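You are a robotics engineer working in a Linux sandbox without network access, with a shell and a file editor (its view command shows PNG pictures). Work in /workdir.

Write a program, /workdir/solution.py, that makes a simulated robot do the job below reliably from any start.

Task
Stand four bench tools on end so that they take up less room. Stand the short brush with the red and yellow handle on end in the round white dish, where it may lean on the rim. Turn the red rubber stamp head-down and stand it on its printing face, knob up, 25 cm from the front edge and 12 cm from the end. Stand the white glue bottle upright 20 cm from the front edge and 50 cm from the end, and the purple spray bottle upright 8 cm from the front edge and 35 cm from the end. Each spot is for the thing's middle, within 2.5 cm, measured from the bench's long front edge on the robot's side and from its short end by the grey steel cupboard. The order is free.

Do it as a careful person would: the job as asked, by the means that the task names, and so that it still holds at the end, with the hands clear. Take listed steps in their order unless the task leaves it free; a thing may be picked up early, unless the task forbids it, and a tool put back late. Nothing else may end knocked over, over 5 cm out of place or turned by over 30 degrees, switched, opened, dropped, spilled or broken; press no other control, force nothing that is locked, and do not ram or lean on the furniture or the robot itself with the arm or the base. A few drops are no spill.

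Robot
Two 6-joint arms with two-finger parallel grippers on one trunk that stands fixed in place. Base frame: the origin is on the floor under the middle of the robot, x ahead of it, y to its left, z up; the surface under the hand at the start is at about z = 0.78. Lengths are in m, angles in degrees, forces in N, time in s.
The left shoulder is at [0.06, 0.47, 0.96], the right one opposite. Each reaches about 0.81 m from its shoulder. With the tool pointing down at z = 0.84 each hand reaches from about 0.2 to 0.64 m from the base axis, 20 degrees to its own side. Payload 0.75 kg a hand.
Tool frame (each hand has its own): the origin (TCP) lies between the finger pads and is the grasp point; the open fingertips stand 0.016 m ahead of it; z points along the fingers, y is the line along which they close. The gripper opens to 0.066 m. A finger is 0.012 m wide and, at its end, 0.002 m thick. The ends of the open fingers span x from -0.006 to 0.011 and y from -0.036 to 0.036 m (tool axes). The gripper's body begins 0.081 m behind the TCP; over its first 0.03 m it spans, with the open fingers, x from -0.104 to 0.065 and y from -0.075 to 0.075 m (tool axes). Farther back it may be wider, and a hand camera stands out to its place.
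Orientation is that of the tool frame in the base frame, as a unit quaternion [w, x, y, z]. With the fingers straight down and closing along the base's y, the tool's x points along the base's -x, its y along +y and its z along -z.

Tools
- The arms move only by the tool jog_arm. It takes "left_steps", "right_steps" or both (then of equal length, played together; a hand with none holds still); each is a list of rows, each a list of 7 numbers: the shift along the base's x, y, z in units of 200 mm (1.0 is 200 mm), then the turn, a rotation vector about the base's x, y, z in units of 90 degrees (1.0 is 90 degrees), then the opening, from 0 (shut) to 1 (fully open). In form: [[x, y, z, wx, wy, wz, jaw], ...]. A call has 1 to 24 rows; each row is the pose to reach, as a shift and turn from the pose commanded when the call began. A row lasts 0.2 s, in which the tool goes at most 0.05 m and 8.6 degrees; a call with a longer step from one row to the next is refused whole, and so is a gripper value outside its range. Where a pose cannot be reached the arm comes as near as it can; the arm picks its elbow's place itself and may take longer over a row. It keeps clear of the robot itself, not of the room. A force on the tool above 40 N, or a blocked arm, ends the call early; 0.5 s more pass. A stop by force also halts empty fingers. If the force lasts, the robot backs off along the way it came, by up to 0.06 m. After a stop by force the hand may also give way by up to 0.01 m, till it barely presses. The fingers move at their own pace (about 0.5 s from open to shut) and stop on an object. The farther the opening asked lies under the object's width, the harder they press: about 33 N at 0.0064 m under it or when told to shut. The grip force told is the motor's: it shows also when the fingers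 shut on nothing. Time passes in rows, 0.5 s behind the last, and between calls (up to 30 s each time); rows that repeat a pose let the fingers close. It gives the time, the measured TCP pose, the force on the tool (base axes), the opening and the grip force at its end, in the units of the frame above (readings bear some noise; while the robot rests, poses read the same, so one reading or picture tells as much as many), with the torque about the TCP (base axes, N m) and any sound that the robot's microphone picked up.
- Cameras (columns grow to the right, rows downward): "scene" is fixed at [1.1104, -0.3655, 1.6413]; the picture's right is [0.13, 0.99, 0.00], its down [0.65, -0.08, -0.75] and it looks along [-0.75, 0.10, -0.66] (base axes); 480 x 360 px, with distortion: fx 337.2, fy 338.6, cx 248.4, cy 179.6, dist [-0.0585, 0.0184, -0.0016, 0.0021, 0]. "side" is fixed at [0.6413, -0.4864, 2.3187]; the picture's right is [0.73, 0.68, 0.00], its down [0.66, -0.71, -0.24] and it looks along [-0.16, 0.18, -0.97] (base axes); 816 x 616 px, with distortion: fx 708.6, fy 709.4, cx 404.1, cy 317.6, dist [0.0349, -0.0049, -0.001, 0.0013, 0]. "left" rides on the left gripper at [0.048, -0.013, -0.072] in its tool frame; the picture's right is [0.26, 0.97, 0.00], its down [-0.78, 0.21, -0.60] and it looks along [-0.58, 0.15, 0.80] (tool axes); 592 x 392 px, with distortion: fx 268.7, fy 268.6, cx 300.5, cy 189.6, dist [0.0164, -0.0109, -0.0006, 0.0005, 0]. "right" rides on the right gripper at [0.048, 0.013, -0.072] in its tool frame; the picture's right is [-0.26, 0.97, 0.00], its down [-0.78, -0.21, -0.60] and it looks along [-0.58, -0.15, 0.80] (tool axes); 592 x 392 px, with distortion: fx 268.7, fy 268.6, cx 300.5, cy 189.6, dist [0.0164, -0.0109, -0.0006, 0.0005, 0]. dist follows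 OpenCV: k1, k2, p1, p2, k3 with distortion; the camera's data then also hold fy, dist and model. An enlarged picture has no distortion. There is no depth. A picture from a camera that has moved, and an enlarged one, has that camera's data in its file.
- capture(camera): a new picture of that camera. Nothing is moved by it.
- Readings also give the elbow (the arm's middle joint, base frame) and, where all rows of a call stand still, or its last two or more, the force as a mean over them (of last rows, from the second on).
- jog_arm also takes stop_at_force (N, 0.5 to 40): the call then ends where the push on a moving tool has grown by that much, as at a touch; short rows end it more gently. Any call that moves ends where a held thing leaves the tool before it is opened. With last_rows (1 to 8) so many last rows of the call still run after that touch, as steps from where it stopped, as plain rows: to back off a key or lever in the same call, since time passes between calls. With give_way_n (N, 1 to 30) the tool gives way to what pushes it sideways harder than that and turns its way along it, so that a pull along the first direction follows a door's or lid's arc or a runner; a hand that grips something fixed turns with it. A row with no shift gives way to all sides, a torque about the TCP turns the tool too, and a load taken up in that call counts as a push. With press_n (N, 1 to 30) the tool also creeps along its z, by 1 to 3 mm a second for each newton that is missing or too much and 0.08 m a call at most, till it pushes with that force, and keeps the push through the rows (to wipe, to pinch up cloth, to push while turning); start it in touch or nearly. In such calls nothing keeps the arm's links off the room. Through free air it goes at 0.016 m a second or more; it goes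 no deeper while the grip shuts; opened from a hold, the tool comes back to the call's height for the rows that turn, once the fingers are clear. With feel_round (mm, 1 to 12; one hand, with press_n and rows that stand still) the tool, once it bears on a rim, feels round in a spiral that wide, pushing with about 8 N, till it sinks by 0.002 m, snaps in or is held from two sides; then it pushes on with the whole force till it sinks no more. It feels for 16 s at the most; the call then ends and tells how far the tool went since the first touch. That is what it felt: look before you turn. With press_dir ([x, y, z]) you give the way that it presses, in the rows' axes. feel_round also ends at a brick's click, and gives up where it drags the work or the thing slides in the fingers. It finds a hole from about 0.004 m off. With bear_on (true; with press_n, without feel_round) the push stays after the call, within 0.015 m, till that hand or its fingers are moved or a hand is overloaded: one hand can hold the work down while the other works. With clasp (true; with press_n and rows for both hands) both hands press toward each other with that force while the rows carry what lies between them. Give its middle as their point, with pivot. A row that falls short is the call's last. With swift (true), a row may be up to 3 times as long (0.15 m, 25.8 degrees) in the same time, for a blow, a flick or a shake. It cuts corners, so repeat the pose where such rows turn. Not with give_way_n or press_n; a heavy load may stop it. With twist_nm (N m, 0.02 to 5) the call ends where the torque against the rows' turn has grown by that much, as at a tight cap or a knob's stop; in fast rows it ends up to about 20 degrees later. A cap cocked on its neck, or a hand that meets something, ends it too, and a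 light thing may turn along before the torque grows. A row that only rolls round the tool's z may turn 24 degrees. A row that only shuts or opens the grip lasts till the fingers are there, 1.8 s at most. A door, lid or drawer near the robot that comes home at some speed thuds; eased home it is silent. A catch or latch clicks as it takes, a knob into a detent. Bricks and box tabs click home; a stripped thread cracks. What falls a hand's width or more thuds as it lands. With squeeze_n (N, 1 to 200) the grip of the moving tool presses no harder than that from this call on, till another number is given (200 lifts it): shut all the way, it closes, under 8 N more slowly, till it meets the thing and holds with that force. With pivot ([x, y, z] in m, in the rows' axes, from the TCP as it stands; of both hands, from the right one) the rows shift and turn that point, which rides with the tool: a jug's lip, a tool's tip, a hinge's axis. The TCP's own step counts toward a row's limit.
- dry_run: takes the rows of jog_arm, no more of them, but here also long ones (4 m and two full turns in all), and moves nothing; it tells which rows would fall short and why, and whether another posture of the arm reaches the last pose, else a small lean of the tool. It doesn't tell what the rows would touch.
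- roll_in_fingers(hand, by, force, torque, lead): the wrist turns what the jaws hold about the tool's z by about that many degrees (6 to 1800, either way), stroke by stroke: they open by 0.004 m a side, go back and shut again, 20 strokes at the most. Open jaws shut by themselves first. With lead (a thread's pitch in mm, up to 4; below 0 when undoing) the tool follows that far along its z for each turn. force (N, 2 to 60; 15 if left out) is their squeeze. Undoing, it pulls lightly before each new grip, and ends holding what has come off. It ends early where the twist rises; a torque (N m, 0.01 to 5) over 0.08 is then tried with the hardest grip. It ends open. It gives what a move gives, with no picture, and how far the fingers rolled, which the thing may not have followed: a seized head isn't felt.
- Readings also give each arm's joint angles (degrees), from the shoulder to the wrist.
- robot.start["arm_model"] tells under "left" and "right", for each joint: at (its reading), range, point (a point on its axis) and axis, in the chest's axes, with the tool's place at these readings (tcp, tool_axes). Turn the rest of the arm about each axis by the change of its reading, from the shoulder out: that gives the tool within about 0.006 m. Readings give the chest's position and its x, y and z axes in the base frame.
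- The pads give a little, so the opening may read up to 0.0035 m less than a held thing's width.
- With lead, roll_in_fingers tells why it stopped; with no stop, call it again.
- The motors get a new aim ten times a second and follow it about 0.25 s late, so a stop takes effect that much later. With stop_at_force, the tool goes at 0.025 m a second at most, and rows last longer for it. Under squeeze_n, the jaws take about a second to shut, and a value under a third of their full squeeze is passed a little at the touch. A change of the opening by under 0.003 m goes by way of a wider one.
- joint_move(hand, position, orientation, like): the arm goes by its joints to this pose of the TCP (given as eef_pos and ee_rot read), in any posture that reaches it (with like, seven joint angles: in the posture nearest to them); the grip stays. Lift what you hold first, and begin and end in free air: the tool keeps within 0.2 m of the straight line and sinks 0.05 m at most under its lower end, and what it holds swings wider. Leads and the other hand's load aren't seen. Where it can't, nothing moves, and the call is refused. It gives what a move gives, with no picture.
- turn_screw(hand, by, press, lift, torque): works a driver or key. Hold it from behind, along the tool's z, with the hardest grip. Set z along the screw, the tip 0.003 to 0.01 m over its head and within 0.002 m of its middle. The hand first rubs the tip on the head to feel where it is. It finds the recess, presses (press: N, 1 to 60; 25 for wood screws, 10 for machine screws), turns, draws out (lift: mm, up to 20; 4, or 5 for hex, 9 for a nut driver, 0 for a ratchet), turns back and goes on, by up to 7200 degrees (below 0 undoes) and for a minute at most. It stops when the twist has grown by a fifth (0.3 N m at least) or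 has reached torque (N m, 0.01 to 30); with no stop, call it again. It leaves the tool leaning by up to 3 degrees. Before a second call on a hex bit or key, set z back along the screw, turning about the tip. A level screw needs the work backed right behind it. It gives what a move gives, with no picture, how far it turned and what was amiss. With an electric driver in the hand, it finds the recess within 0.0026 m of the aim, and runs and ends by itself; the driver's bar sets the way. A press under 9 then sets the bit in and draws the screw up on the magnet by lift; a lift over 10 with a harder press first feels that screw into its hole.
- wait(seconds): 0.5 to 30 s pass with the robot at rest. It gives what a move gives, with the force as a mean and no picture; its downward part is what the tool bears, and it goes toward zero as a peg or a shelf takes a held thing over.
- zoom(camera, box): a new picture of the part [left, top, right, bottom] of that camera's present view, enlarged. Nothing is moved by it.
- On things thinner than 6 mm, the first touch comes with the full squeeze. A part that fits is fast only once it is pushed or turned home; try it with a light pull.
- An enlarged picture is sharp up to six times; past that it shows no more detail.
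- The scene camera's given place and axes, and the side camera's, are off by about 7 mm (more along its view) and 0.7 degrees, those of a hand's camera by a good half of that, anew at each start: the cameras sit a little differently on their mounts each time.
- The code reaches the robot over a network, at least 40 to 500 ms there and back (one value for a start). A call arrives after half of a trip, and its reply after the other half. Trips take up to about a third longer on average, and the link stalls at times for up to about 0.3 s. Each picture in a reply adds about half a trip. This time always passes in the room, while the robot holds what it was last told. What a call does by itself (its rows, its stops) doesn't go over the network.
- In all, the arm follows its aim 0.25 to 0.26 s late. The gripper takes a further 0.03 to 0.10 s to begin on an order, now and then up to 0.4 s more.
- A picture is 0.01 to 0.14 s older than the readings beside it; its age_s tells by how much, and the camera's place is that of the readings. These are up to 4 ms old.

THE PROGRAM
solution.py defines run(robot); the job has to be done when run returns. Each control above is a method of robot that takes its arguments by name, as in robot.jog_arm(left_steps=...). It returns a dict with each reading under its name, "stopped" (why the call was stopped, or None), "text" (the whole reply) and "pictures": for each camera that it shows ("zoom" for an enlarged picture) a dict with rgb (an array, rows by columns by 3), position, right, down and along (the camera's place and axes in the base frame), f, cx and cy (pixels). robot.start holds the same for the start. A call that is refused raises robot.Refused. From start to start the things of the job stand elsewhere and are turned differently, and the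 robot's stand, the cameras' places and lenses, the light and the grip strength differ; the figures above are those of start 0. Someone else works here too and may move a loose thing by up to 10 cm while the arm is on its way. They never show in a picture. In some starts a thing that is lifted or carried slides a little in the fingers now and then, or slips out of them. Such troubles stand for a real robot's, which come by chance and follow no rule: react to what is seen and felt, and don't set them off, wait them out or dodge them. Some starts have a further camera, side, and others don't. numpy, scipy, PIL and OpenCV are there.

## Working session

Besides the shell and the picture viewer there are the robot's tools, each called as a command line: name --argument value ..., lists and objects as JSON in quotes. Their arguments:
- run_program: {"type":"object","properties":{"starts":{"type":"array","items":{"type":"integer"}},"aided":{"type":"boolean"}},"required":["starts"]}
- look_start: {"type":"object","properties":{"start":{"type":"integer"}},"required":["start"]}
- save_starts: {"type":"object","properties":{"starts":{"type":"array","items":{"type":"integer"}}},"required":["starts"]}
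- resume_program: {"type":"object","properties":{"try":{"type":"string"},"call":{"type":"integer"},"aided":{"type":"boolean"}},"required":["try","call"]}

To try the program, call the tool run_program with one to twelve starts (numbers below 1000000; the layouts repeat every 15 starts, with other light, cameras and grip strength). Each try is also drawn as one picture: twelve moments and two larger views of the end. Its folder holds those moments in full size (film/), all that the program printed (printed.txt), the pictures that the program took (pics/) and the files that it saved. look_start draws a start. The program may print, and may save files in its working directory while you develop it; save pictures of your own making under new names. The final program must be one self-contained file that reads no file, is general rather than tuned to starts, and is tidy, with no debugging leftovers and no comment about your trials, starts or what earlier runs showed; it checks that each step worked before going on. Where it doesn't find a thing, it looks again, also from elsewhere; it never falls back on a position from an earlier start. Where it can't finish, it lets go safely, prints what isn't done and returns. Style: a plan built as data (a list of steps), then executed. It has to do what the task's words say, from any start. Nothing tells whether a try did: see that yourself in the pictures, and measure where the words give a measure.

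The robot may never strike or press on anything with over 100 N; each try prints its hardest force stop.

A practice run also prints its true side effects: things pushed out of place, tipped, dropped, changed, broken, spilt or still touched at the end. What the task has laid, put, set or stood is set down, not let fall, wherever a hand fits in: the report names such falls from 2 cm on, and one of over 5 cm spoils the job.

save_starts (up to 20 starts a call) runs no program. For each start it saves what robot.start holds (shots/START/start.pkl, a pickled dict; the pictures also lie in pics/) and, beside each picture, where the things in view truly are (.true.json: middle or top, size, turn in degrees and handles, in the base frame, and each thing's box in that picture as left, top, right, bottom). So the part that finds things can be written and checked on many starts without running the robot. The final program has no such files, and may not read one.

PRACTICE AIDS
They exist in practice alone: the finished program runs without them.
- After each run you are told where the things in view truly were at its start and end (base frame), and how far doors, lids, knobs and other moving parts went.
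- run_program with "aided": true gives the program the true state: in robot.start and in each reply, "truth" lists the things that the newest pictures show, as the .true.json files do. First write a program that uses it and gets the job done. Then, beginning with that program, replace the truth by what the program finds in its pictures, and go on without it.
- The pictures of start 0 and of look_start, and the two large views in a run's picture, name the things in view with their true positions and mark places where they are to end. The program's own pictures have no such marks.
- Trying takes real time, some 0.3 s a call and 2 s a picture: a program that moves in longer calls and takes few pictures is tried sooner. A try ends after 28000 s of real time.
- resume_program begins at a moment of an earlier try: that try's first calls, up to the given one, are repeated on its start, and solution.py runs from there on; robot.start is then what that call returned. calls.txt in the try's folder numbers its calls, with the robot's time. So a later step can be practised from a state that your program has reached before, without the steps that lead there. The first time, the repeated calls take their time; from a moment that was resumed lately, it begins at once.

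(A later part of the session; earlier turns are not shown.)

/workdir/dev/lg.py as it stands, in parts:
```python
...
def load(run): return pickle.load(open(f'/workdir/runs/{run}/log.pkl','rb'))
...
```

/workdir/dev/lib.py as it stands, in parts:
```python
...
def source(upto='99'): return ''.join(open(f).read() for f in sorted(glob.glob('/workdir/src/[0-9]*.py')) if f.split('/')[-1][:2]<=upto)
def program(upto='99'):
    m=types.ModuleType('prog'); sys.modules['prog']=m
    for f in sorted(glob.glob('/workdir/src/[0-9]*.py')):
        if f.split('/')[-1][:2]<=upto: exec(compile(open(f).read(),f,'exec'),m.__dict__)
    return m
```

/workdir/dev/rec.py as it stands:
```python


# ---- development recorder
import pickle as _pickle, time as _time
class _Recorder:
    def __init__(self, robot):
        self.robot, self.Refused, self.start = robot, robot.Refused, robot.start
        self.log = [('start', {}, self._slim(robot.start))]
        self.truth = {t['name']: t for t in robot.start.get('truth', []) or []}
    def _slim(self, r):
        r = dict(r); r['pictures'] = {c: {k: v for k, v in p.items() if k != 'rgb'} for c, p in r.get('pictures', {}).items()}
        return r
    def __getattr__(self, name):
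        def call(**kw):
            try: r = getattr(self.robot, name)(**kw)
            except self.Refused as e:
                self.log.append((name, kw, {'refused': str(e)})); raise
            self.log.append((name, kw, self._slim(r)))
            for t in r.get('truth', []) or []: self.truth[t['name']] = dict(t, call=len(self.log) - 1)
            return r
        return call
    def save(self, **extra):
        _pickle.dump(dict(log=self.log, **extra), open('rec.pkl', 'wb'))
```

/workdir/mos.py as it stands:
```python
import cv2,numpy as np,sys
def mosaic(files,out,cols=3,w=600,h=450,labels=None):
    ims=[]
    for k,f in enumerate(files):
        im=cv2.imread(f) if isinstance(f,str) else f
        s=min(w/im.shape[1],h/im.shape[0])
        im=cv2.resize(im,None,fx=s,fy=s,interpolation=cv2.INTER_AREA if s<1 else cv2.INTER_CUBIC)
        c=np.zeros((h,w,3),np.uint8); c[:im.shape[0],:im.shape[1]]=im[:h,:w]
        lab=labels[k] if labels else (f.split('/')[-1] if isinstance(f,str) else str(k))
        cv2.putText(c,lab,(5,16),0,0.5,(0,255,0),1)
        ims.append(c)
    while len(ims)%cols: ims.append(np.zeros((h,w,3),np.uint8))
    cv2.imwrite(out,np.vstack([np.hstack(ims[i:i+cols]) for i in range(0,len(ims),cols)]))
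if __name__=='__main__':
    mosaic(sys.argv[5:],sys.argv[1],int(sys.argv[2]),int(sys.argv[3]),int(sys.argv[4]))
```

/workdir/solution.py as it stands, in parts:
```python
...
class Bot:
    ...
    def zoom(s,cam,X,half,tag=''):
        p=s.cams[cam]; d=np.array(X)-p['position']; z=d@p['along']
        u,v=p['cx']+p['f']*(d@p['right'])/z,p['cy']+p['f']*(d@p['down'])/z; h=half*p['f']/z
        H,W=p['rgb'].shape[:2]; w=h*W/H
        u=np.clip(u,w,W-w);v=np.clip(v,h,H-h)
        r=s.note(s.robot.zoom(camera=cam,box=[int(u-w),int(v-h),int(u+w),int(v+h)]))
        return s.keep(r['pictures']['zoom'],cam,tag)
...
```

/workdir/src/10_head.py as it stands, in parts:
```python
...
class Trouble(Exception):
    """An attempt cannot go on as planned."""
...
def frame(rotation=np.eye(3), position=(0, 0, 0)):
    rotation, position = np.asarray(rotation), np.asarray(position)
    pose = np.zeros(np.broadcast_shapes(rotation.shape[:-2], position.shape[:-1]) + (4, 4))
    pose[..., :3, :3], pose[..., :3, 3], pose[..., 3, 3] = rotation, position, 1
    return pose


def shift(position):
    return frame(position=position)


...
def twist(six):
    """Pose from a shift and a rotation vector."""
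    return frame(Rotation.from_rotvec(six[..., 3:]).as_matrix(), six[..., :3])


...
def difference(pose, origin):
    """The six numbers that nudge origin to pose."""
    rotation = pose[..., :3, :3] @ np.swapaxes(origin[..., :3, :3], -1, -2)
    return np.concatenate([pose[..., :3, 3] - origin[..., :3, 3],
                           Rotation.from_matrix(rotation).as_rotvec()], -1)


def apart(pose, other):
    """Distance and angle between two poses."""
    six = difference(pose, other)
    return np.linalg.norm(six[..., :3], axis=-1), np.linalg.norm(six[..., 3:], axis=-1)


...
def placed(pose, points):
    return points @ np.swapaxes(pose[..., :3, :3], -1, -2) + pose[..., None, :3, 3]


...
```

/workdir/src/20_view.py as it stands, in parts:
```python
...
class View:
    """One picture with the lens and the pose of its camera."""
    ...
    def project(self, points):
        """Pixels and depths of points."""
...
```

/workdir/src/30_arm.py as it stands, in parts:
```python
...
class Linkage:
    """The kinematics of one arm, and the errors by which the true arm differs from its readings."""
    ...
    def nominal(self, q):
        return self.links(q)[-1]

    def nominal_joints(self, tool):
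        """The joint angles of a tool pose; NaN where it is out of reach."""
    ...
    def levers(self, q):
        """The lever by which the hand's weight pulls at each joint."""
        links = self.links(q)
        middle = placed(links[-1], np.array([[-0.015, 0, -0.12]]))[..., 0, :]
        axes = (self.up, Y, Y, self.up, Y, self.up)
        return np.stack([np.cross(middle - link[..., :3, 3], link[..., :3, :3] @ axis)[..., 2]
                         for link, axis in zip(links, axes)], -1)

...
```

View /workdir/v/a.png

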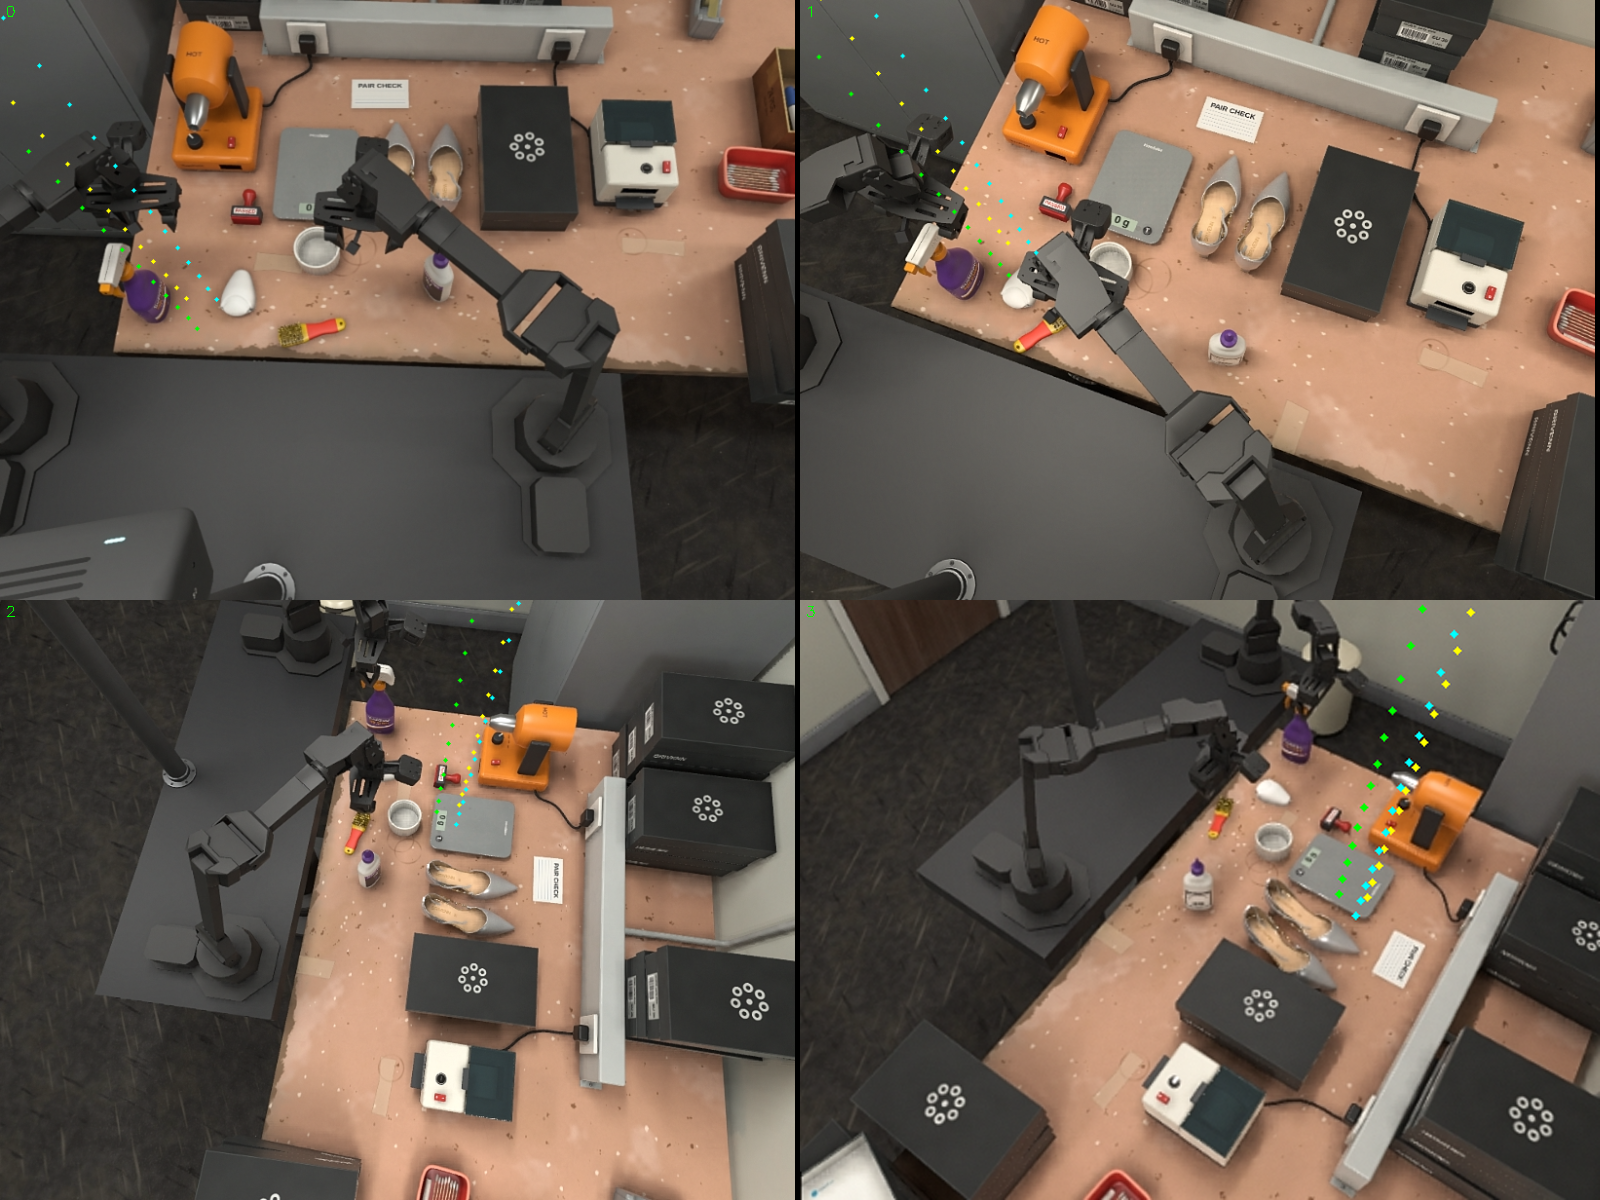

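```bash
cd /workdir; cat > src/40_motion.py <<'E'


class Arm(Linkage):
    """One arm: what it reads, what it was last told, and the ways to move it."""

    def __init__(self, robot, side):
        super().__init__(robot.start, side)
        self.robot, self.side, self.jaw = robot, side, 1.0
        self.read(robot.start)
        self.aim = self.q
        self.mount = inverse(self.nominal(self.q)) @ View(side, robot.start["pictures"][side]).pose

    def read(self, reply):
        rotation = Rotation.from_quat(np.roll(reply[self.side + "_ee_rot"], -1)).as_matrix()
        self.q = self.nominal_joints(frame(rotation, reply[self.side + "_eef_pos"]))
        self.force = np.array(reply[self.side + "_ft_force"])
        self.width = reply[self.side + "_grip_width"]

    def send(self, aims, **options):
        """Plays joint aims, one a row."""
        for first in range(0, len(aims), 18):
            part = aims[first:first + 18]
            steps = difference(self.nominal(part), self.nominal(self.aim)) / np.repeat([0.2, 90 * DEG], 3)
            rows = [step + [self.jaw] for step in steps.tolist()]
            reply = self.robot.jog_arm(**{self.side + "_steps": rows}, **options)
            self.read(reply)
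            self.aim = self.q if reply["stopped"] else part[-1]
            if reply["stopped"]:
                raise Trouble(reply["stopped"])

    def drive(self, corners, pace=1.0):
        """Moves the aim through these joint angles, in rows as long as the pace allows."""
        corners = np.vstack([self.aim, corners])
        fine = np.vstack([np.linspace(a, b, int(abs(b - a).max() / DEG) + 2) for a, b in zip(corners, corners[1:])])
        poses = self.nominal(fine)
        distance, angle = apart(poses[1:], poses[:-1])
        done = np.r_[0, np.cumsum(np.maximum(distance / 0.045, angle / (8 * DEG)))] / pace
        marks = np.linspace(0, done[-1], int(done[-1]) + 2)[1:]
        self.send(np.stack([np.interp(marks, done, joint) for joint in fine.T], -1))
E
cat > dev/mk.py <<'E'
"""python3 dev/mk.py upto tail.py : builds solution.py from the parts, the recorder and a tail"""
import sys; from dev.lib import source
open('/workdir/solution.py','w').write(source(sys.argv[1])+''.join(open(f).read() for f in sys.argv[2:]))
E
cat > dev/x_survey.py <<'E'

SURVEY = np.array([[80, 35, 40, -50, 105, -155], [80, -20, 115, -55, 90, -55], [15, 20, 75, 65, 105, 30],
                   [20, 30, 50, 50, 105, 100], [75, 30, 45, -25, 80, 155]]) * DEG
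def tiles(robot, cam):
    v = View(cam, robot.start['pictures'][cam])
    for y0, y1 in ((-0.45, -0.1), (-0.17, 0.17), (0.1, 0.45)):
        pts = np.array([[x, y, TOP] for x in (0.18, 0.62) for y in (y0, y1)])
        p = np.clip(v.project(pts)[0], 0, v.size)
        lo, hi = p.min(0), p.max(0)
        if (hi - lo).min() > 20: robot.zoom(camera=cam, box=[int(lo[0]), int(lo[1]), int(hi[0]), int(hi[1])])
def run(robot):
    robot = _Recorder(robot); lag = []
    arms = [Arm(robot, s) for s in ('left', 'right')]
    def go(a, q):
        q0, a0 = a.q, a.aim; a.drive([q]); lag.append((a.side, a0, q0, a.aim, a.q, a.force))
    try:
        for a in arms:
            go(a, a.aim - np.array([0, 20, 0, 0, 0, 0]) * DEG); go(a, PARK)
        for cam in ('scene', 'side'):
            if cam in robot.start['pictures']: tiles(robot, cam)
        for a in arms:
            for q in SURVEY:
                go(a, q); robot.capture(camera=a.side)
            rng = np.random.default_rng(1)
            for base in (np.array([45, 5, 80, 0, 70, 0]) * DEG, np.array([45, 30, 40, 90, 40, -90]) * DEG):
                go(a, base)
                for k in range(8): go(a, base + rng.uniform(-1, 1, 6) * np.array([2, 2, 3, 7, 4, 7]) * DEG)
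            go(a, PARK)
    finally:
        robot.save(lag=lag)
E
python3 - <<'E'
from dev.lib import *
P=program('40'); globals().update({k:v for k,v in P.__dict__.items() if k[0]!='_'})
s=pickle.load(open('shots/0/start.pkl','rb')); A=Linkage(s,'left')
S=np.array([[-20,-30,90,0,100,0],[80, 35, 40, -50, 105, -155], [80, -20, 115, -55, 90, -55], [15, 20, 75, 65, 105, 30],[20, 30, 50, 50, 105, 100], [75, 30, 45, -25, 80, 155],[45, 5, 80, 0, 70, 0],[45, 30, 40, 90, 40, -90],[-20,-30,90,0,100,0]])*DEG
G=np.array([[0,0.036,0.016],[0,-0.036,0.016],[-0.104,0.022,-0.085],[-0.104,-0.022,-0.085],[0.065,0,-0.07],[0,0.075,-0.08],[0,-0.075,-0.08],[-0.104,0,-0.13],[0,0,-0.2]])
for a,b in zip(S,S[1:]):
    g=placed(A.nominal(np.linspace(a,b,30)),G).reshape(-1,3); print(g.min(0),g.max(0))
E
python3 dev/mk.py 40 dev/rec.py dev/x_survey.py
```

```text
[ 0.138 -0.057  1.083] [0.472 0.61  1.402]
[ 0.104 -0.057  1.083] [0.316 0.304 1.276]
[0.104 0.114 1.017] [0.545 0.352 1.24 ]
[0.377 0.146 1.067] [0.548 0.352 1.242]
[ 0.185 -0.103  1.044] [0.548 0.322 1.268]
[ 0.185 -0.103  1.071] [0.454 0.215 1.282]
[ 0.304 -0.084  1.084] [0.481 0.215 1.425]
[ 0.196 -0.084  1.197] [0.521 0.61  1.452]
```

```bash
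cd /workdir; python3 - <<'E'
s=open('dev/x_survey.py').read()
s=s.replace("                go(a, q); robot.capture","                a.drive([(a.aim + q) / 2 - np.array([0, 8, 8, 0, 0, 0]) * DEG]); go(a, q); robot.capture")
open('dev/x_survey.py','w').write(s)
E
python3 dev/mk.py 40 dev/rec.py dev/x_survey.py
```

```text
(no output)
```

run_program --starts '[0,1,2]' --aided true

```text
start 0: the program ran to its end; ended at 112 s after 80 calls; force stops 0; side effects: none; picture: runs/009_start0/film.png
truly, at the start (base frame, m): suede brush middle [0.285, -0.028, 0.79], turned 98.0 degrees; dip dish top [0.413, -0.041, 0.788], turned -18.0 degrees; shoe cleaner spray middle [0.298, 0.197, 0.892], turned 0.0 degrees; bench end top [0.37, 0.11, 0.78], turned -90.0 degrees; pre-inked stamp middle [0.516, 0.121, 0.795], turned -91.0 degrees; glue bottle middle [0.321, -0.323, 0.867], turned -21.0 degrees; packing strip top [0.34, -0.47, 0.78], turned -90.0 degrees; shoe cleaner spray trigger middle [0.267, 0.197, 0.96], turned to -0.0 degrees (shut 0.0, open 20.0); solid toe form middle [0.326, 0.12, 0.796], turned -90.0 degrees; short end of the ankle strap middle [0.511, -0.179, 0.866]; short end of the ankle strap middle [0.512, -0.267, 0.866]; dipping dish middle [0.413, -0.041, 0.803], turned -18.0 degrees; ankle strap middle [0.548, -0.212, 0.843]; ankle strap middle [0.544, -0.303, 0.841]; silver left shoe ankle chain middle [0.569, -0.219, 0.827], turned to 0.0 degrees (shut -70.0, open 70.0); parcel scale tare button middle [0.514, -0.07, 0.799], slid to -0.0 (shut 0.0, open 0.002)
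truly, at the end (base frame, m): suede brush middle [0.285, -0.028, 0.79], turned 98.0 degrees; dip dish top [0.413, -0.041, 0.788], turned -18.0 degrees; shoe cleaner spray middle [0.298, 0.197, 0.892], turned 0.0 degrees; bench end top [0.37, 0.11, 0.78], turned -90.0 degrees; pre-inked stamp middle [0.516, 0.121, 0.795], turned -91.0 degrees; glue bottle middle [0.321, -0.323, 0.867], turned -21.0 degrees; packing strip top [0.34, -0.47, 0.78], turned -90.0 degrees; shoe cleaner spray trigger middle [0.267, 0.197, 0.96], turned to -0.0 degrees (shut 0.0, open 20.0)
truly, parts that move: shoe cleaner spray trigger turns from 0 (shut) to 20 (open) degrees: -0 at the start, -0 to -0 on the way, -0 at the end; silver left shoe ankle chain turns from -70 (shut) to 70 (open) degrees: 0 at the start, 0 to 0 on the way, 0 at the end; parcel scale tare button slides from 0 (shut) to 2 (open) mm: -0 at the start, -0 to -0 on the way, -0 at the end; silver right shoe ankle chain turns from -70 (shut) to 70 (open) degrees: 0 at the start, 0 to 0 on the way, 0 at the end; heat dial turns from -45 (shut) to 45 (open) degrees: -45 at the start, -45 to -45 on the way, -45 at the end; blower switch turns from -12 (shut) to 12 (open) degrees: -12 at the start, -12 to -12 on the way, -12 at the end; blower head turns from -30 (shut) to 25 (open) degrees: -0 at the start, -0 to -0 on the way, -0 at the end; blower fan turns from 0 (shut) to 360 (open) degrees: 0 at the start, 0 to 0 on the way, 0 at the end

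start 1: the program ran to its end; ended at 107 s after 80 calls; force stops 0; side effects: none; picture: runs/009_start1/film.png
truly, at the start (base frame, m): suede brush middle [0.264, -0.076, 0.79], turned 129.0 degrees; dip dish top [0.426, -0.022, 0.788], turned -81.0 degrees; shoe cleaner spray middle [0.294, 0.185, 0.892], turned 0.0 degrees; bench end top [0.37, 0.11, 0.78], turned -90.0 degrees; pre-inked stamp middle [0.516, 0.121, 0.795], turned -91.0 degrees; glue bottle middle [0.339, -0.175, 0.867], turned -176.0 degrees; packing strip top [0.34, -0.47, 0.78], turned -90.0 degrees; shoe cleaner spray trigger middle [0.263, 0.185, 0.96], turned to -0.0 degrees (shut 0.0, open 20.0); solid toe form middle [0.326, 0.12, 0.796], turned -90.0 degrees; dipping dish middle [0.426, -0.022, 0.803], turned -81.0 degrees; short end of the ankle strap middle [0.511, -0.179, 0.866]; parcel scale tare button middle [0.514, -0.07, 0.799], slid to -0.0 (shut 0.0, open 0.002); short end of the ankle strap middle [0.512, -0.268, 0.866]; heat dial middle [0.638, 0.235, 0.84], turned to -45.0 degrees (shut -45.0, open 45.0); ankle strap middle [0.548, -0.212, 0.843]; blower switch middle [0.64, 0.16, 0.836], turned to -12.0 degrees (shut -12.0, open 12.0)
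truly, at the end (base frame, m): suede brush middle [0.264, -0.076, 0.79], turned 129.0 degrees; dip dish top [0.426, -0.022, 0.788], turned -81.0 degrees; shoe cleaner spray middle [0.294, 0.185, 0.892], turned 0.0 degrees; bench end top [0.37, 0.11, 0.78], turned -90.0 degrees; pre-inked stamp middle [0.516, 0.121, 0.795], turned -91.0 degrees; glue bottle middle [0.339, -0.175, 0.867], turned -176.0 degrees; packing strip top [0.34, -0.47, 0.78], turned -90.0 degrees; shoe cleaner spray trigger middle [0.263, 0.185, 0.96], turned to -0.0 degrees (shut 0.0, open 20.0)
truly, parts that move: shoe cleaner spray trigger turns from 0 (shut) to 20 (open) degrees: -0 at the start, -0 to -0 on the way, -0 at the end; parcel scale tare button slides from 0 (shut) to 2 (open) mm: -0 at the start, -0 to -0 on the way, -0 at the end; heat dial turns from -45 (shut) to 45 (open) degrees: -45 at the start, -45 to -45 on the way, -45 at the end; blower switch turns from -12 (shut) to 12 (open) degrees: -12 at the start, -12 to -12 on the way, -12 at the end; silver left shoe ankle chain turns from -70 (shut) to 70 (open) degrees: 0 at the start, 0 to 0 on the way, 0 at the end; blower head turns from -30 (shut) to 25 (open) degrees: -0 at the start, -0 to -0 on the way, -0 at the end; silver right shoe ankle chain turns from -70 (shut) to 70 (open) degrees: 0 at the start, 0 to 0 on the way, 0 at the end

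start 2: the program ran to its end; ended at 128 s after 80 calls; force stops 0; side effects: none; picture: runs/009_start2/film.png
truly, at the start (base frame, m): suede brush middle [0.302, 0.003, 0.79], turned 68.0 degrees; dip dish top [0.403, 0.007, 0.788], turned -1.0 degrees; shoe cleaner spray middle [0.273, 0.123, 0.892], turned 0.0 degrees; bench end top [0.37, 0.11, 0.78], turned -90.0 degrees; pre-inked stamp middle [0.516, 0.121, 0.795], turned -91.0 degrees; glue bottle middle [0.339, -0.362, 0.867], turned -50.0 degrees; packing strip top [0.34, -0.47, 0.78], turned -90.0 degrees; shoe cleaner spray trigger middle [0.242, 0.123, 0.96], turned to -0.0 degrees (shut 0.0, open 20.0); short end of the ankle strap middle [0.511, -0.179, 0.866]; solid toe form middle [0.392, 0.118, 0.796], turned -89.0 degrees; dipping dish middle [0.403, 0.007, 0.803], turned -1.0 degrees; short end of the ankle strap middle [0.512, -0.268, 0.866]; ankle strap middle [0.548, -0.212, 0.843]; parcel scale tare button middle [0.514, -0.07, 0.799], slid to -0.0 (shut 0.0, open 0.002); silver left shoe ankle chain middle [0.569, -0.219, 0.827], turned to 0.0 degrees (shut -70.0, open 70.0); ankle strap middle [0.544, -0.304, 0.841]
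truly, at the end (base frame, m): suede brush middle [0.302, 0.003, 0.79], turned 68.0 degrees; dip dish top [0.403, 0.007, 0.788], turned -1.0 degrees; shoe cleaner spray middle [0.273, 0.123, 0.892], turned 0.0 degrees; bench end top [0.37, 0.11, 0.78], turned -90.0 degrees; pre-inked stamp middle [0.516, 0.121, 0.795], turned -91.0 degrees; glue bottle middle [0.339, -0.362, 0.867], turned -50.0 degrees; packing strip top [0.34, -0.47, 0.78], turned -90.0 degrees
truly, parts that move: shoe cleaner spray trigger turns from 0 (shut) to 20 (open) degrees: -0 at the start, -0 to -0 on the way, -0 at the end; parcel scale tare button slides from 0 (shut) to 2 (open) mm: -0 at the start, -0 to -0 on the way, -0 at the end; silver left shoe ankle chain turns from -70 (shut) to 70 (open) degrees: 0 at the start, 0 to 0 on the way, 0 at the end; silver right shoe ankle chain turns from -70 (shut) to 70 (open) degrees: 0 at the start, 0 to 0 on the way, 0 at the end; heat dial turns from -45 (shut) to 45 (open) degrees: -45 at the start, -45 to -45 on the way, -45 at the end; blower head turns from -30 (shut) to 25 (open) degrees: -0 at the start, -0 to -0 on the way, -0 at the end; blower switch turns from -12 (shut) to 12 (open) degrees: -12 at the start, -12 to -12 on the way, -12 at the end
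```

```bash
cd /workdir; cat > /tmp/lag.py <<'E'
from dev.lib import *
P=program('40'); globals().update({k:v for k,v in P.__dict__.items() if k[0]!='_'})
s=pickle.load(open('shots/0/start.pkl','rb'))
for run in sys.argv[1:]:
    d=pickle.load(open(f'runs/{run}/rec.pkl','rb'))
    for side in ('left','right'):
        A=Linkage(s,side)
        L=[l for l in d['lag'] if l[0]==side]
        a0,q0,a1,q1=(np.array([l[k] for l in L])/DEG for k in (1,2,3,4))
        lev=A.levers(q1*DEG); out=[]
        for j in range(6):
            mv=q1[:,j]-q0[:,j]; m=(abs(mv)>0.3)&(np.sign(mv)==np.sign(a1[:,j]-a0[:,j]))
            M=np.c_[np.sign(mv),lev[:,j],np.ones(len(mv))][m]; y=(a1-q1)[m,j]
            c=np.linalg.lstsq(M,y,rcond=1e-6)[0]; out.append(f'f{c[0]:.2f} g{c[1]:.1f} c{c[2]:.2f} ±{np.std(y-M@c):.2f}')
        print(run,side,' | '.join(out))
        if run==sys.argv[1] and side=='left':
            for k in range(len(L)): print((a1-a0)[k].round(1),(q1-q0)[k].round(1),(a1-q1)[k].round(1))
E
python3 /tmp/lag.py 009_start0 009_start1 009_start2
```

```text
009_start0 left f-0.01 g0.0 c0.36 ±0.40 | f1.14 g-7.9 c2.05 ±0.75 | f0.20 g8.1 c-0.93 ±1.39 | f0.02 g-25.8 c-0.24 ±1.06 | f0.42 g12.9 c-1.40 ±0.57 | f-0.08 g158.3 c-0.52 ±1.64
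[  0. -20.   0.   0.   0.   0.] [ -0.3 -18.8  -0.3   0.1   0.1  -0.2] [ 0.3 -1.2  0.3 -0.1 -0.1  0.2]
[-79.6 -18.3  13.7  -0.    3.9 -59.5] [-80.2 -17.9  12.2   1.2   4.2 -60.3] [ 0.8 -1.6  1.9 -1.3 -0.4  1. ]
[ 50.   40.5 -17.  -25.    2.5 -77.5] [ 50.8  39.8 -15.4 -26.6   1.7 -77.5] [ 0.1 -1.3  2.2  0.4 -2.3  1. ]
[  0.  -19.5  45.5  -2.5  -7.5  50. ] [ -0.3 -20.8  46.   -1.3  -8.5  49.9] [ 0.5 -1.5  2.7 -1.7 -1.5  2.4]
[-32.5  28.  -12.   60.    7.5  42.5] [-32.   27.2 -10.6  58.9   5.9  44.1] [ 0.1  0.8 -0.9  0.2  0.6 -0.7]
[ 2.5 13.  -4.5 -7.5  0.  35. ] [ 2.6 11.1 -5.  -8.1  0.3 34.8] [ 0.2  0.6 -0.4  0.4  0.1 -0.2]
[ 27.5   8.    5.5 -37.5 -12.5  27.5] [ 28.    5.4   6.8 -37.9 -13.3  27.5] [-0.4 -0.3  0.5  0.9 -1.5 -0.3]
[ -30.  -25.   35.   25.  -10. -155.] [ -30.8  -23.4   34.6   26.8  -10.6 -156. ] [ 0.4 -1.9  0.9 -1.  -0.9  0.6]
[ 0.   1.8 -2.1  6.3 -1.5 -1.1] [-0.2 -0.  -1.3  6.  -1.2 -1.1] [ 0.6 -0.1  0.1 -0.7 -1.2  0.6]
[  1.3  -2.2   2.4 -12.9   3.5   1.6] [  1.2  -0.4   1.4 -12.1   2.8   1.2] [ 0.7 -1.8  1.1 -1.6 -0.5  1. ]
[-2.   1.5 -1.5  6.  -5.  -1.9] [-1.5  0.  -0.5  5.3 -4.3 -1.6] [ 0.1 -0.3  0.1 -0.9 -1.1  0.7]
[-0.5 -2.1  2.7 -2.4  2.8  8.1] [-0.6 -0.7  1.8 -1.9  2.   7.8] [ 0.2 -1.7  1.  -1.4 -0.3  1.1]
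[ 3.   1.8 -1.3 -0.  -2.6 -0.2] [ 2.7 -0.2 -0.1 -0.2 -1.9  0.3] [ 0.5  0.3 -0.2 -1.2 -1.1  0.6]
[-1.8 -2.4  0.5  7.   3.6 -0.7] [-1.2 -0.6 -0.1  6.3  2.5 -0.6] [-0.1 -1.6  0.4 -0.5  0.   0.5]
[ -1.9   1.7  -1.  -10.    0.2  -0.9] [-2.3 -0.  -0.1 -8.9  0.3 -1.3] [ 0.3  0.1 -0.5 -1.6  0.   0.9]
[ 2.2 -1.1  2.3  6.3 -1.  -1.4] [ 1.8 -0.   1.4  5.4 -0.4 -1.1] [ 0.8 -1.   0.4 -0.7 -0.6  0.6]
[ -0.4  26.  -42.   89.9 -30.1 -93.5] [  0.1  26.4 -43.8  87.  -28.8 -90.2] [ 0.3 -1.4  2.1  2.2 -1.9 -2.7]
[-1.4  1.3  1.1  4.  -2.5  4.2] [-1.2  1.5  0.1  4.3 -2.9  3.7] [ 0.1 -1.6  3.2  1.9 -1.5 -2.2]
[ 0.2 -3.   1.   1.   5.5 -4.6] [-0.  -0.5  1.   1.4  4.8 -4.4] [ 0.3 -4.   3.2  1.5 -0.8 -2.4]
[ 0.3 -0.3 -1.3 -2.  -0.3 -2.7] [ 0.  -0.  -1.4 -1.7  0.5 -2.3] [ 0.6 -4.3  3.3  1.2 -1.6 -2.8]
[-0.2  2.5  1.   3.4 -5.5  2.8] [ 0.1  0.5  0.5  2.5 -5.3  2.5] [ 0.3 -2.3  3.8  2.1 -1.7 -2.5]
[  2.7  -0.9  -1.3 -13.1   4.2   6.1] [  2.4  -0.1  -0.4 -11.6   3.6   5.4] [ 0.6 -3.1  2.9  0.5 -1.2 -1.8]
[-0.3  1.9  0.4  3.1  0.8 -9.9] [ 0.   0.3 -0.1  1.4  0.8 -8.4] [ 0.3 -1.5  3.4  2.2 -1.2 -3.3]
[ 0.  -3.3  1.  -1.1 -3.1  1.5] [-0.1 -0.6  0.6 -0.5 -2.2  0.8] [ 0.4 -4.3  3.8  1.6 -2.2 -2.6]
[-0.6  0.5 -2.6 -2.2 -0.9  1.5] [-0.5 -0.3 -2.4 -3.  -1.   2.5] [ 0.3 -3.5  3.6  2.3 -2.1 -3.6]
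[-65.8 -58.7  50.6 -83.1  61.9  91.1] [-66.9 -60.8  52.4 -78.9  60.1  85.9] [ 1.4 -1.4  1.8 -1.8 -0.3  1.6]
009_start0 right f-0.08 g0.0 c0.41 ±0.53 | f0.92 g-5.8 c1.28 ±0.71 | f0.44 g-17.1 c6.61 ±1.08 | f0.18 g-16.5 c-0.33 ±0.83 | f0.29 g14.2 c-1.28 ±0.66 | f0.15 g139.6 c-0.13 ±1.19
009_start1 left f-0.06 g0.0 c0.38 ±0.47 | f1.05 g-7.1 c1.70 ±0.61 | f0.39 g-15.8 c6.35 ±0.94 | f0.03 g-14.6 c-0.41 ±0.75 | f0.43 g15.7 c-1.25 ±0.65 | f0.09 g83.5 c-0.04 ±1.21
009_start1 right f-0.01 g0.0 c0.48 ±0.43 | f1.05 g-7.8 c1.73 ±0.91 | f0.32 g-11.3 c6.24 ±1.74 | f-0.09 g-33.3 c-0.27 ±1.28 | f0.39 g15.8 c-1.72 ±0.77 | f-0.23 g253.0 c-0.62 ±2.01
009_start2 left f-0.04 g0.0 c0.38 ±0.44 | f0.83 g-6.5 c1.45 ±0.81 | f0.11 g-8.6 c4.55 ±1.58 | f0.07 g-21.7 c-0.34 ±1.03 | f0.28 g18.2 c-1.37 ±0.76 | f0.02 g151.6 c-0.38 ±1.61
009_start2 right f-0.01 g0.0 c0.35 ±0.42 | f0.99 g-9.6 c2.22 ±1.06 | f0.24 g-12.9 c7.22 ±2.29 | f-0.29 g-39.9 c-0.06 ±1.39 | f0.32 g9.8 c-1.49 ±0.86 | f-0.22 g344.1 c-0.97 ±2.31
```

```bash
cd /workdir; cat > /tmp/lag2.py <<'E'
from dev.lib import *
from scipy.optimize import least_squares
P=program('40'); globals().update({k:v for k,v in P.__dict__.items() if k[0]!='_'})
s=pickle.load(open('shots/0/start.pkl','rb'))
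for run in sys.argv[1:]:
    d=pickle.load(open(f'runs/{run}/rec.pkl','rb'))
    for side in ('left','right'):
        A=Linkage(s,side)
        L=[l for l in d['lag'] if l[0]==side]
        a0,q0,a1,q1=(np.array([l[k] for l in L]) for k in (1,2,3,4))
        lev=A.levers(q1); mv=(q1-q0); m=(abs(mv)>0.3*DEG)&(np.sign(mv)==np.sign(a1-a0))
        T=A.nominal(a1)
        def lag(x): return (A.nominal_joints(shift(x[:3]*0.01)@T@twist(np.r_[0,0,0,x[3:6]*DEG]))-q1)/DEG
        def res(x): return np.r_[((lag(x)-x[6:12]*np.sign(mv)-x[12:18]*lev)*m).ravel(),x*0.003]
        r=least_squares(res,np.zeros(18)); x=r.x; e=r.fun[:-18].reshape(-1,6)
        print(run,side,'d',x[:3]*10,x[3:6],'f',x[6:12].round(2),'g',x[12:].round(1),'res',np.sqrt((e**2).sum(0)/m.sum(0)).round(2))
        if run==sys.argv[1] and side=='left':
            for k in range(len(L)): print((mv/DEG)[k].round(1),lag(x)[k].round(1),e[k].round(1))
E
python3 /tmp/lag2.py 009_start0 009_start1 009_start2; python3 - <<'E'
import pickle
d=pickle.load(open('/workdir/runs/009_start0/rec.pkl','rb'))
for i in (1,2,12,13): print(d['log'][i][0],d['log'][i][2]['text'][-700:],'\n')
E
```

```text
009_start0 left d [-0.502  1.216  6.074] [ 0.992 -0.408 -0.093] f [0.27 1.01 0.45 0.37 0.36 0.19] g [ -0.   -2.7  -0.3  -4.1  -2.9 -30.6] res [0.22 0.3  0.38 0.27 0.2  0.29]
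[ -0.3 -18.8  -0.3   0.1   0.1  -0.2] [ 0.1 -1.7 -0.3  0.1 -0.2  0.2] [ 0.   0.2  0.  -0.  -0.   0. ]
[-80.2 -17.9  12.2   1.2   4.2 -60.3] [-0.9 -1.3  0.4  0.3  0.3 -0.2] [-0.6  0.3  0.1 -0.   0.1 -0. ]
[ 50.8  39.8 -15.4 -26.6   1.7 -77.5] [ 0.3 -0.  -0.9 -0.8 -0.2 -0.5] [ 0.   0.3 -0.4 -0.3 -0.6 -0.1]
[ -0.3 -20.8  46.   -1.3  -8.5  49.9] [ 0.1 -1.4  1.  -0.9 -0.3  1. ] [ 0.   0.3  0.6 -0.3  0.1  0.7]
[-32.   27.2 -10.6  58.9   5.9  44.1] [-0.2 -0.1 -0.4  0.9  0.3 -0.1] [ 0.   0.1  0.1  0.3 -0.1 -0. ]
[ 2.6 11.1 -5.  -8.1  0.3 34.8] [ 0.2 -0.2 -0.4 -0.  -0.2  0.4] [-0.1  0.   0.1  0.2 -0.   0.2]
[ 28.    5.4   6.8 -37.9 -13.3  27.5] [ 0.  -0.2 -0.5 -0.3 -0.5 -0.1] [-0.3  0.2 -0.9  0.2 -0.1 -0. ]
[ -30.8  -23.4   34.6   26.8  -10.6 -156. ] [-0.2 -2.3  0.4  0.3 -0.4 -0.2] [ 0.1 -0.1  0.  -0.   0.1 -0.1]
[-0.2 -0.  -1.3  6.  -1.2 -1.1] [ 0.1 -0.4 -0.4  0.6 -0.7 -0.2] [ 0.   0.   0.1  0.2 -0.2  0.1]
[  1.2  -0.4   1.4 -12.1   2.8   1.2] [ 0.1 -2.2  0.4 -0.2  0.1  0. ] [-0.2 -0.1  0.1  0.2 -0.2 -0.2]
[-1.5  0.  -0.5  5.3 -4.3 -1.6] [-0.5 -0.7 -0.4  0.5 -0.6 -0.2] [-0.2 -0.   0.1  0.1 -0.1 -0.1]
[-0.6 -0.7  1.8 -1.9  2.   7.8] [-0.4 -2.2  0.6 -0.2  0.1  0.1] [-0.1 -0.   0.2  0.2 -0.2 -0. ]
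[ 2.7 -0.2 -0.1 -0.2 -1.9  0.3] [-0.1 -0.2 -0.6  0.1 -0.7 -0.3] [-0.3  0.  -0.   0.  -0.2 -0. ]
[-1.2 -0.6 -0.1  6.3  2.5 -0.6] [-0.6 -2.  -0.   0.7  0.5 -0.3] [-0.4  0.1  0.   0.4  0.2 -0. ]
[-2.3 -0.  -0.1 -8.9  0.3 -1.3] [-0.2 -0.4 -1.  -0.3  0.4 -0.1] [ 0.   0.  -0.   0.1  0.   0.1]
[ 1.8 -0.   1.4  5.4 -0.4 -1.1] [ 0.2 -1.4 -0.1  0.6 -0.1 -0.2] [-0.1  0.  -0.4  0.2  0.3 -0. ]
[  0.1  26.4 -43.8  87.  -28.8 -90.2] [-0.1 -0.1 -1.3  0.5 -0.5  0.1] [-0.   0.4 -0.8 -0.1 -0.1  0.2]
[-1.2  1.5  0.1  4.3 -2.9  3.7] [-0.2 -0.5  0.2  0.4 -0.3  0.2] [ 0.  -0.  -0.  -0.1  0.1  0. ]
[-0.  -0.5  1.   1.4  4.8 -4.4] [-0.  -2.8 -0.1  0.1  0.4  0.1] [ 0.  -0.3 -0.5 -0.5  0.1  0.3]
[ 0.  -0.  -1.4 -1.7  0.5 -2.3] [ 0.3 -2.9 -0.3 -0.5 -0.3  0.1] [-0.  -0.   0.2 -0.3 -0.   0.2]
[ 0.1  0.5  0.5  2.5 -5.3  2.5] [-0.1 -1.2  0.8  0.5 -0.6  0.1] [-0.  -0.7  0.5 -0.1 -0.2 -0.2]
[  2.4  -0.1  -0.4 -11.6   3.6   5.4] [ 0.2 -1.8 -0.5 -0.7  0.4  0.7] [-0.1  0.   0.1 -0.6  0.1  0.4]
[ 0.   0.3 -0.1  1.4  0.8 -8.4] [-0.1 -0.3  0.   0.6  0.3 -0.6] [-0.   0.2  0.   0.   0.  -0.5]
[-0.1 -0.6  0.6 -0.5 -2.2  0.8] [-0.  -3.   0.5 -0.1 -0.7  0.2] [ 0.  -0.5  0.1  0.1 -0.2 -0.2]
[-0.5 -0.3 -2.4 -3.  -1.   2.5] [-0.1 -2.1 -0.2  0.4 -0.5 -0.5] [ 0.2  0.   0.4  0.6 -0.  -0.9]
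[-66.9 -60.8  52.4 -78.9  60.1  85.9] [-0.3 -1.   0.4 -0.2  0.4  0.4] [-0.   0.5  0.   0.1  0.2  0.2]
009_start0 right d [-2.157 -2.288  7.625] [-0.772 -0.775  0.062] f [0.22 0.94 0.45 0.41 0.22 0.32] g [-0.  -3.1 -0.3 -6.  -5.9 23. ] res [0.16 0.2  0.36 0.27 0.19 0.24]
009_start1 left d [-1.438  2.056  7.188] [ 0.66  -0.826 -0.01 ] f [0.2  1.04 0.43 0.28 0.38 0.25] g [  0.   -3.3   0.1  -4.5  -6.7 -23. ] res [0.13 0.31 0.38 0.21 0.22 0.25]
009_start1 right d [-1.265 -1.258  9.771] [-0.988 -0.736 -0.081] f [0.26 1.09 0.36 0.26 0.32 0.1 ] g [ 0.  -3.  -0.4 -5.5 -2.1 -9.3] res [0.23 0.22 0.39 0.3  0.32 0.28]
009_start2 left d [0.414 0.943 7.068] [ 0.833 -0.838 -0.037] f [0.17 0.92 0.49 0.39 0.21 0.28] g [ -0.   -2.2  -1.6  -3.6  -4.2 -33.6] res [0.28 0.34 0.61 0.43 0.24 0.62]
009_start2 right d [-0.606  0.79   8.564] [-1.048 -0.658 -0.042] f [0.16 0.98 0.25 0.19 0.25 0.09] g [-0.  -2.6 -0.3 -8.3 -3.4 41.8] res [0.31 0.57 1.02 0.47 0.37 0.72]
jog_arm 001, 0.987, -0.137]
left_ft_force: [2.4, -2.6, 0.1]
left_ft_torque: [0.25, 0.22, -0.07]
left_grip_width: 0.0661
left_finger_force: 0.0
left_joint angles: [59.4, -10.5, 0.0, 75.9, 0.1, 96.3, 59.2]
left_elbow: [0.0609, 0.4665, 1.2658]
right_eef_pos: [0.3125, -0.1675, 1.1092]
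right_ee_rot: [-0.003, -0.001, 1.0, -0.003]
right_ft_force: [1.1, 1.1, 1.0]
right_ft_torque: [-0.06, -0.07, -0.02]
right_grip_width: 0.0661
right_finger_force: 0.1
right_joint angles: [50.1, 8.3, 0.0, 70.1, 0.0, 102.2, 50.0]
right_elbow: [0.1257, -0.395, 1.2494]
left joints allow a turn about the tool's z of: [230.0, -110.0]
chest position: [0.0, -0.0, 0.9599]
chest axes: [[1.0, 0.0, 0.0], [0.0, 1.0, 0.0], [0.0, 0.0, 1.0]] 

jog_arm 166, 0.971, 0.022]
left_ft_force: [7.7, 2.6, 9.7]
left_ft_torque: [0.16, -0.39, 0.06]
left_grip_width: 0.0661
left_finger_force: 0.0
left_joint angles: [-20.8, -28.4, 0.0, 88.2, 1.3, 100.4, -1.0]
left_elbow: [-0.0244, 0.436, 1.2524]
right_eef_pos: [0.3125, -0.1675, 1.1091]
right_ee_rot: [-0.003, -0.001, 1.0, -0.003]
right_ft_force: [1.0, 2.0, 0.8]
right_ft_torque: [-0.05, -0.04, -0.03]
right_grip_width: 0.0661
right_finger_force: 0.0
right_joint angles: [50.1, 8.3, 0.0, 70.1, 0.0, 102.2, 50.0]
right_elbow: [0.1257, -0.395, 1.2494]
left joints allow a turn about the tool's z of: [170.0, -170.0]
chest position: [0.0, -0.0, 0.9599]
chest axes: [[1.0, 0.0, 0.0], [0.0, 1.0, 0.0], [0.0, 0.0, 1.0]] 

jog_arm 0.316, 0.314]
left_ft_force: [-3.2, 16.7, -3.9]
left_ft_torque: [0.24, 0.25, 0.32]
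left_grip_width: 0.0661
left_finger_force: 0.2
left_joint angles: [79.8, 36.1, 0.0, 38.1, -50.3, 107.2, -156.0]
left_elbow: [0.1001, 0.2512, 1.1681]
right_eef_pos: [0.2773, -0.552, 1.2156]
right_ee_rot: [0.167, 0.171, 0.971, -0.022]
right_ft_force: [3.9, -1.3, 3.3]
right_ft_torque: [0.0, 0.06, -0.08]
right_grip_width: 0.0661
right_finger_force: 0.0
right_joint angles: [-22.0, -28.8, 0.0, 88.3, 1.5, 101.2, -1.5]
right_elbow: [-0.0269, -0.4352, 1.2527]
left joints allow a turn about the tool's z of: [10.0, -330.0]
chest position: [0.0, -0.0, 0.9599]
chest axes: [[1.0, 0.0, 0.0], [0.0, 1.0, 0.0], [0.0, 0.0, 1.0]] 

capture taken 
```

```bash
cd /workdir; ls runs/009_start1/pics | head -50; python3 mos.py v/a.png 4 490 340 $(ls runs/009_start1/pics/*.png | grep -v '/000_')
```

```text
000_left.json
000_left.png
000_right.json
000_right.png
000_scene.json
000_scene.png
000_side.json
000_side.png
006_zoom.json
006_zoom.png
007_zoom.json
007_zoom.png
008_zoom.json
008_zoom.png
009_zoom.json
009_zoom.png
010_zoom.json
010_zoom.png
011_zoom.json
011_zoom.png
015_left.json
015_left.png
018_left.json
018_left.png
022_left.json
022_left.png
026_left.json
026_left.png
029_left.json
029_left.png
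058_right.json
058_right.png
061_right.json
061_right.png
065_right.json
065_right.png
069_right.json
069_right.png
072_right.json
072_right.png
```

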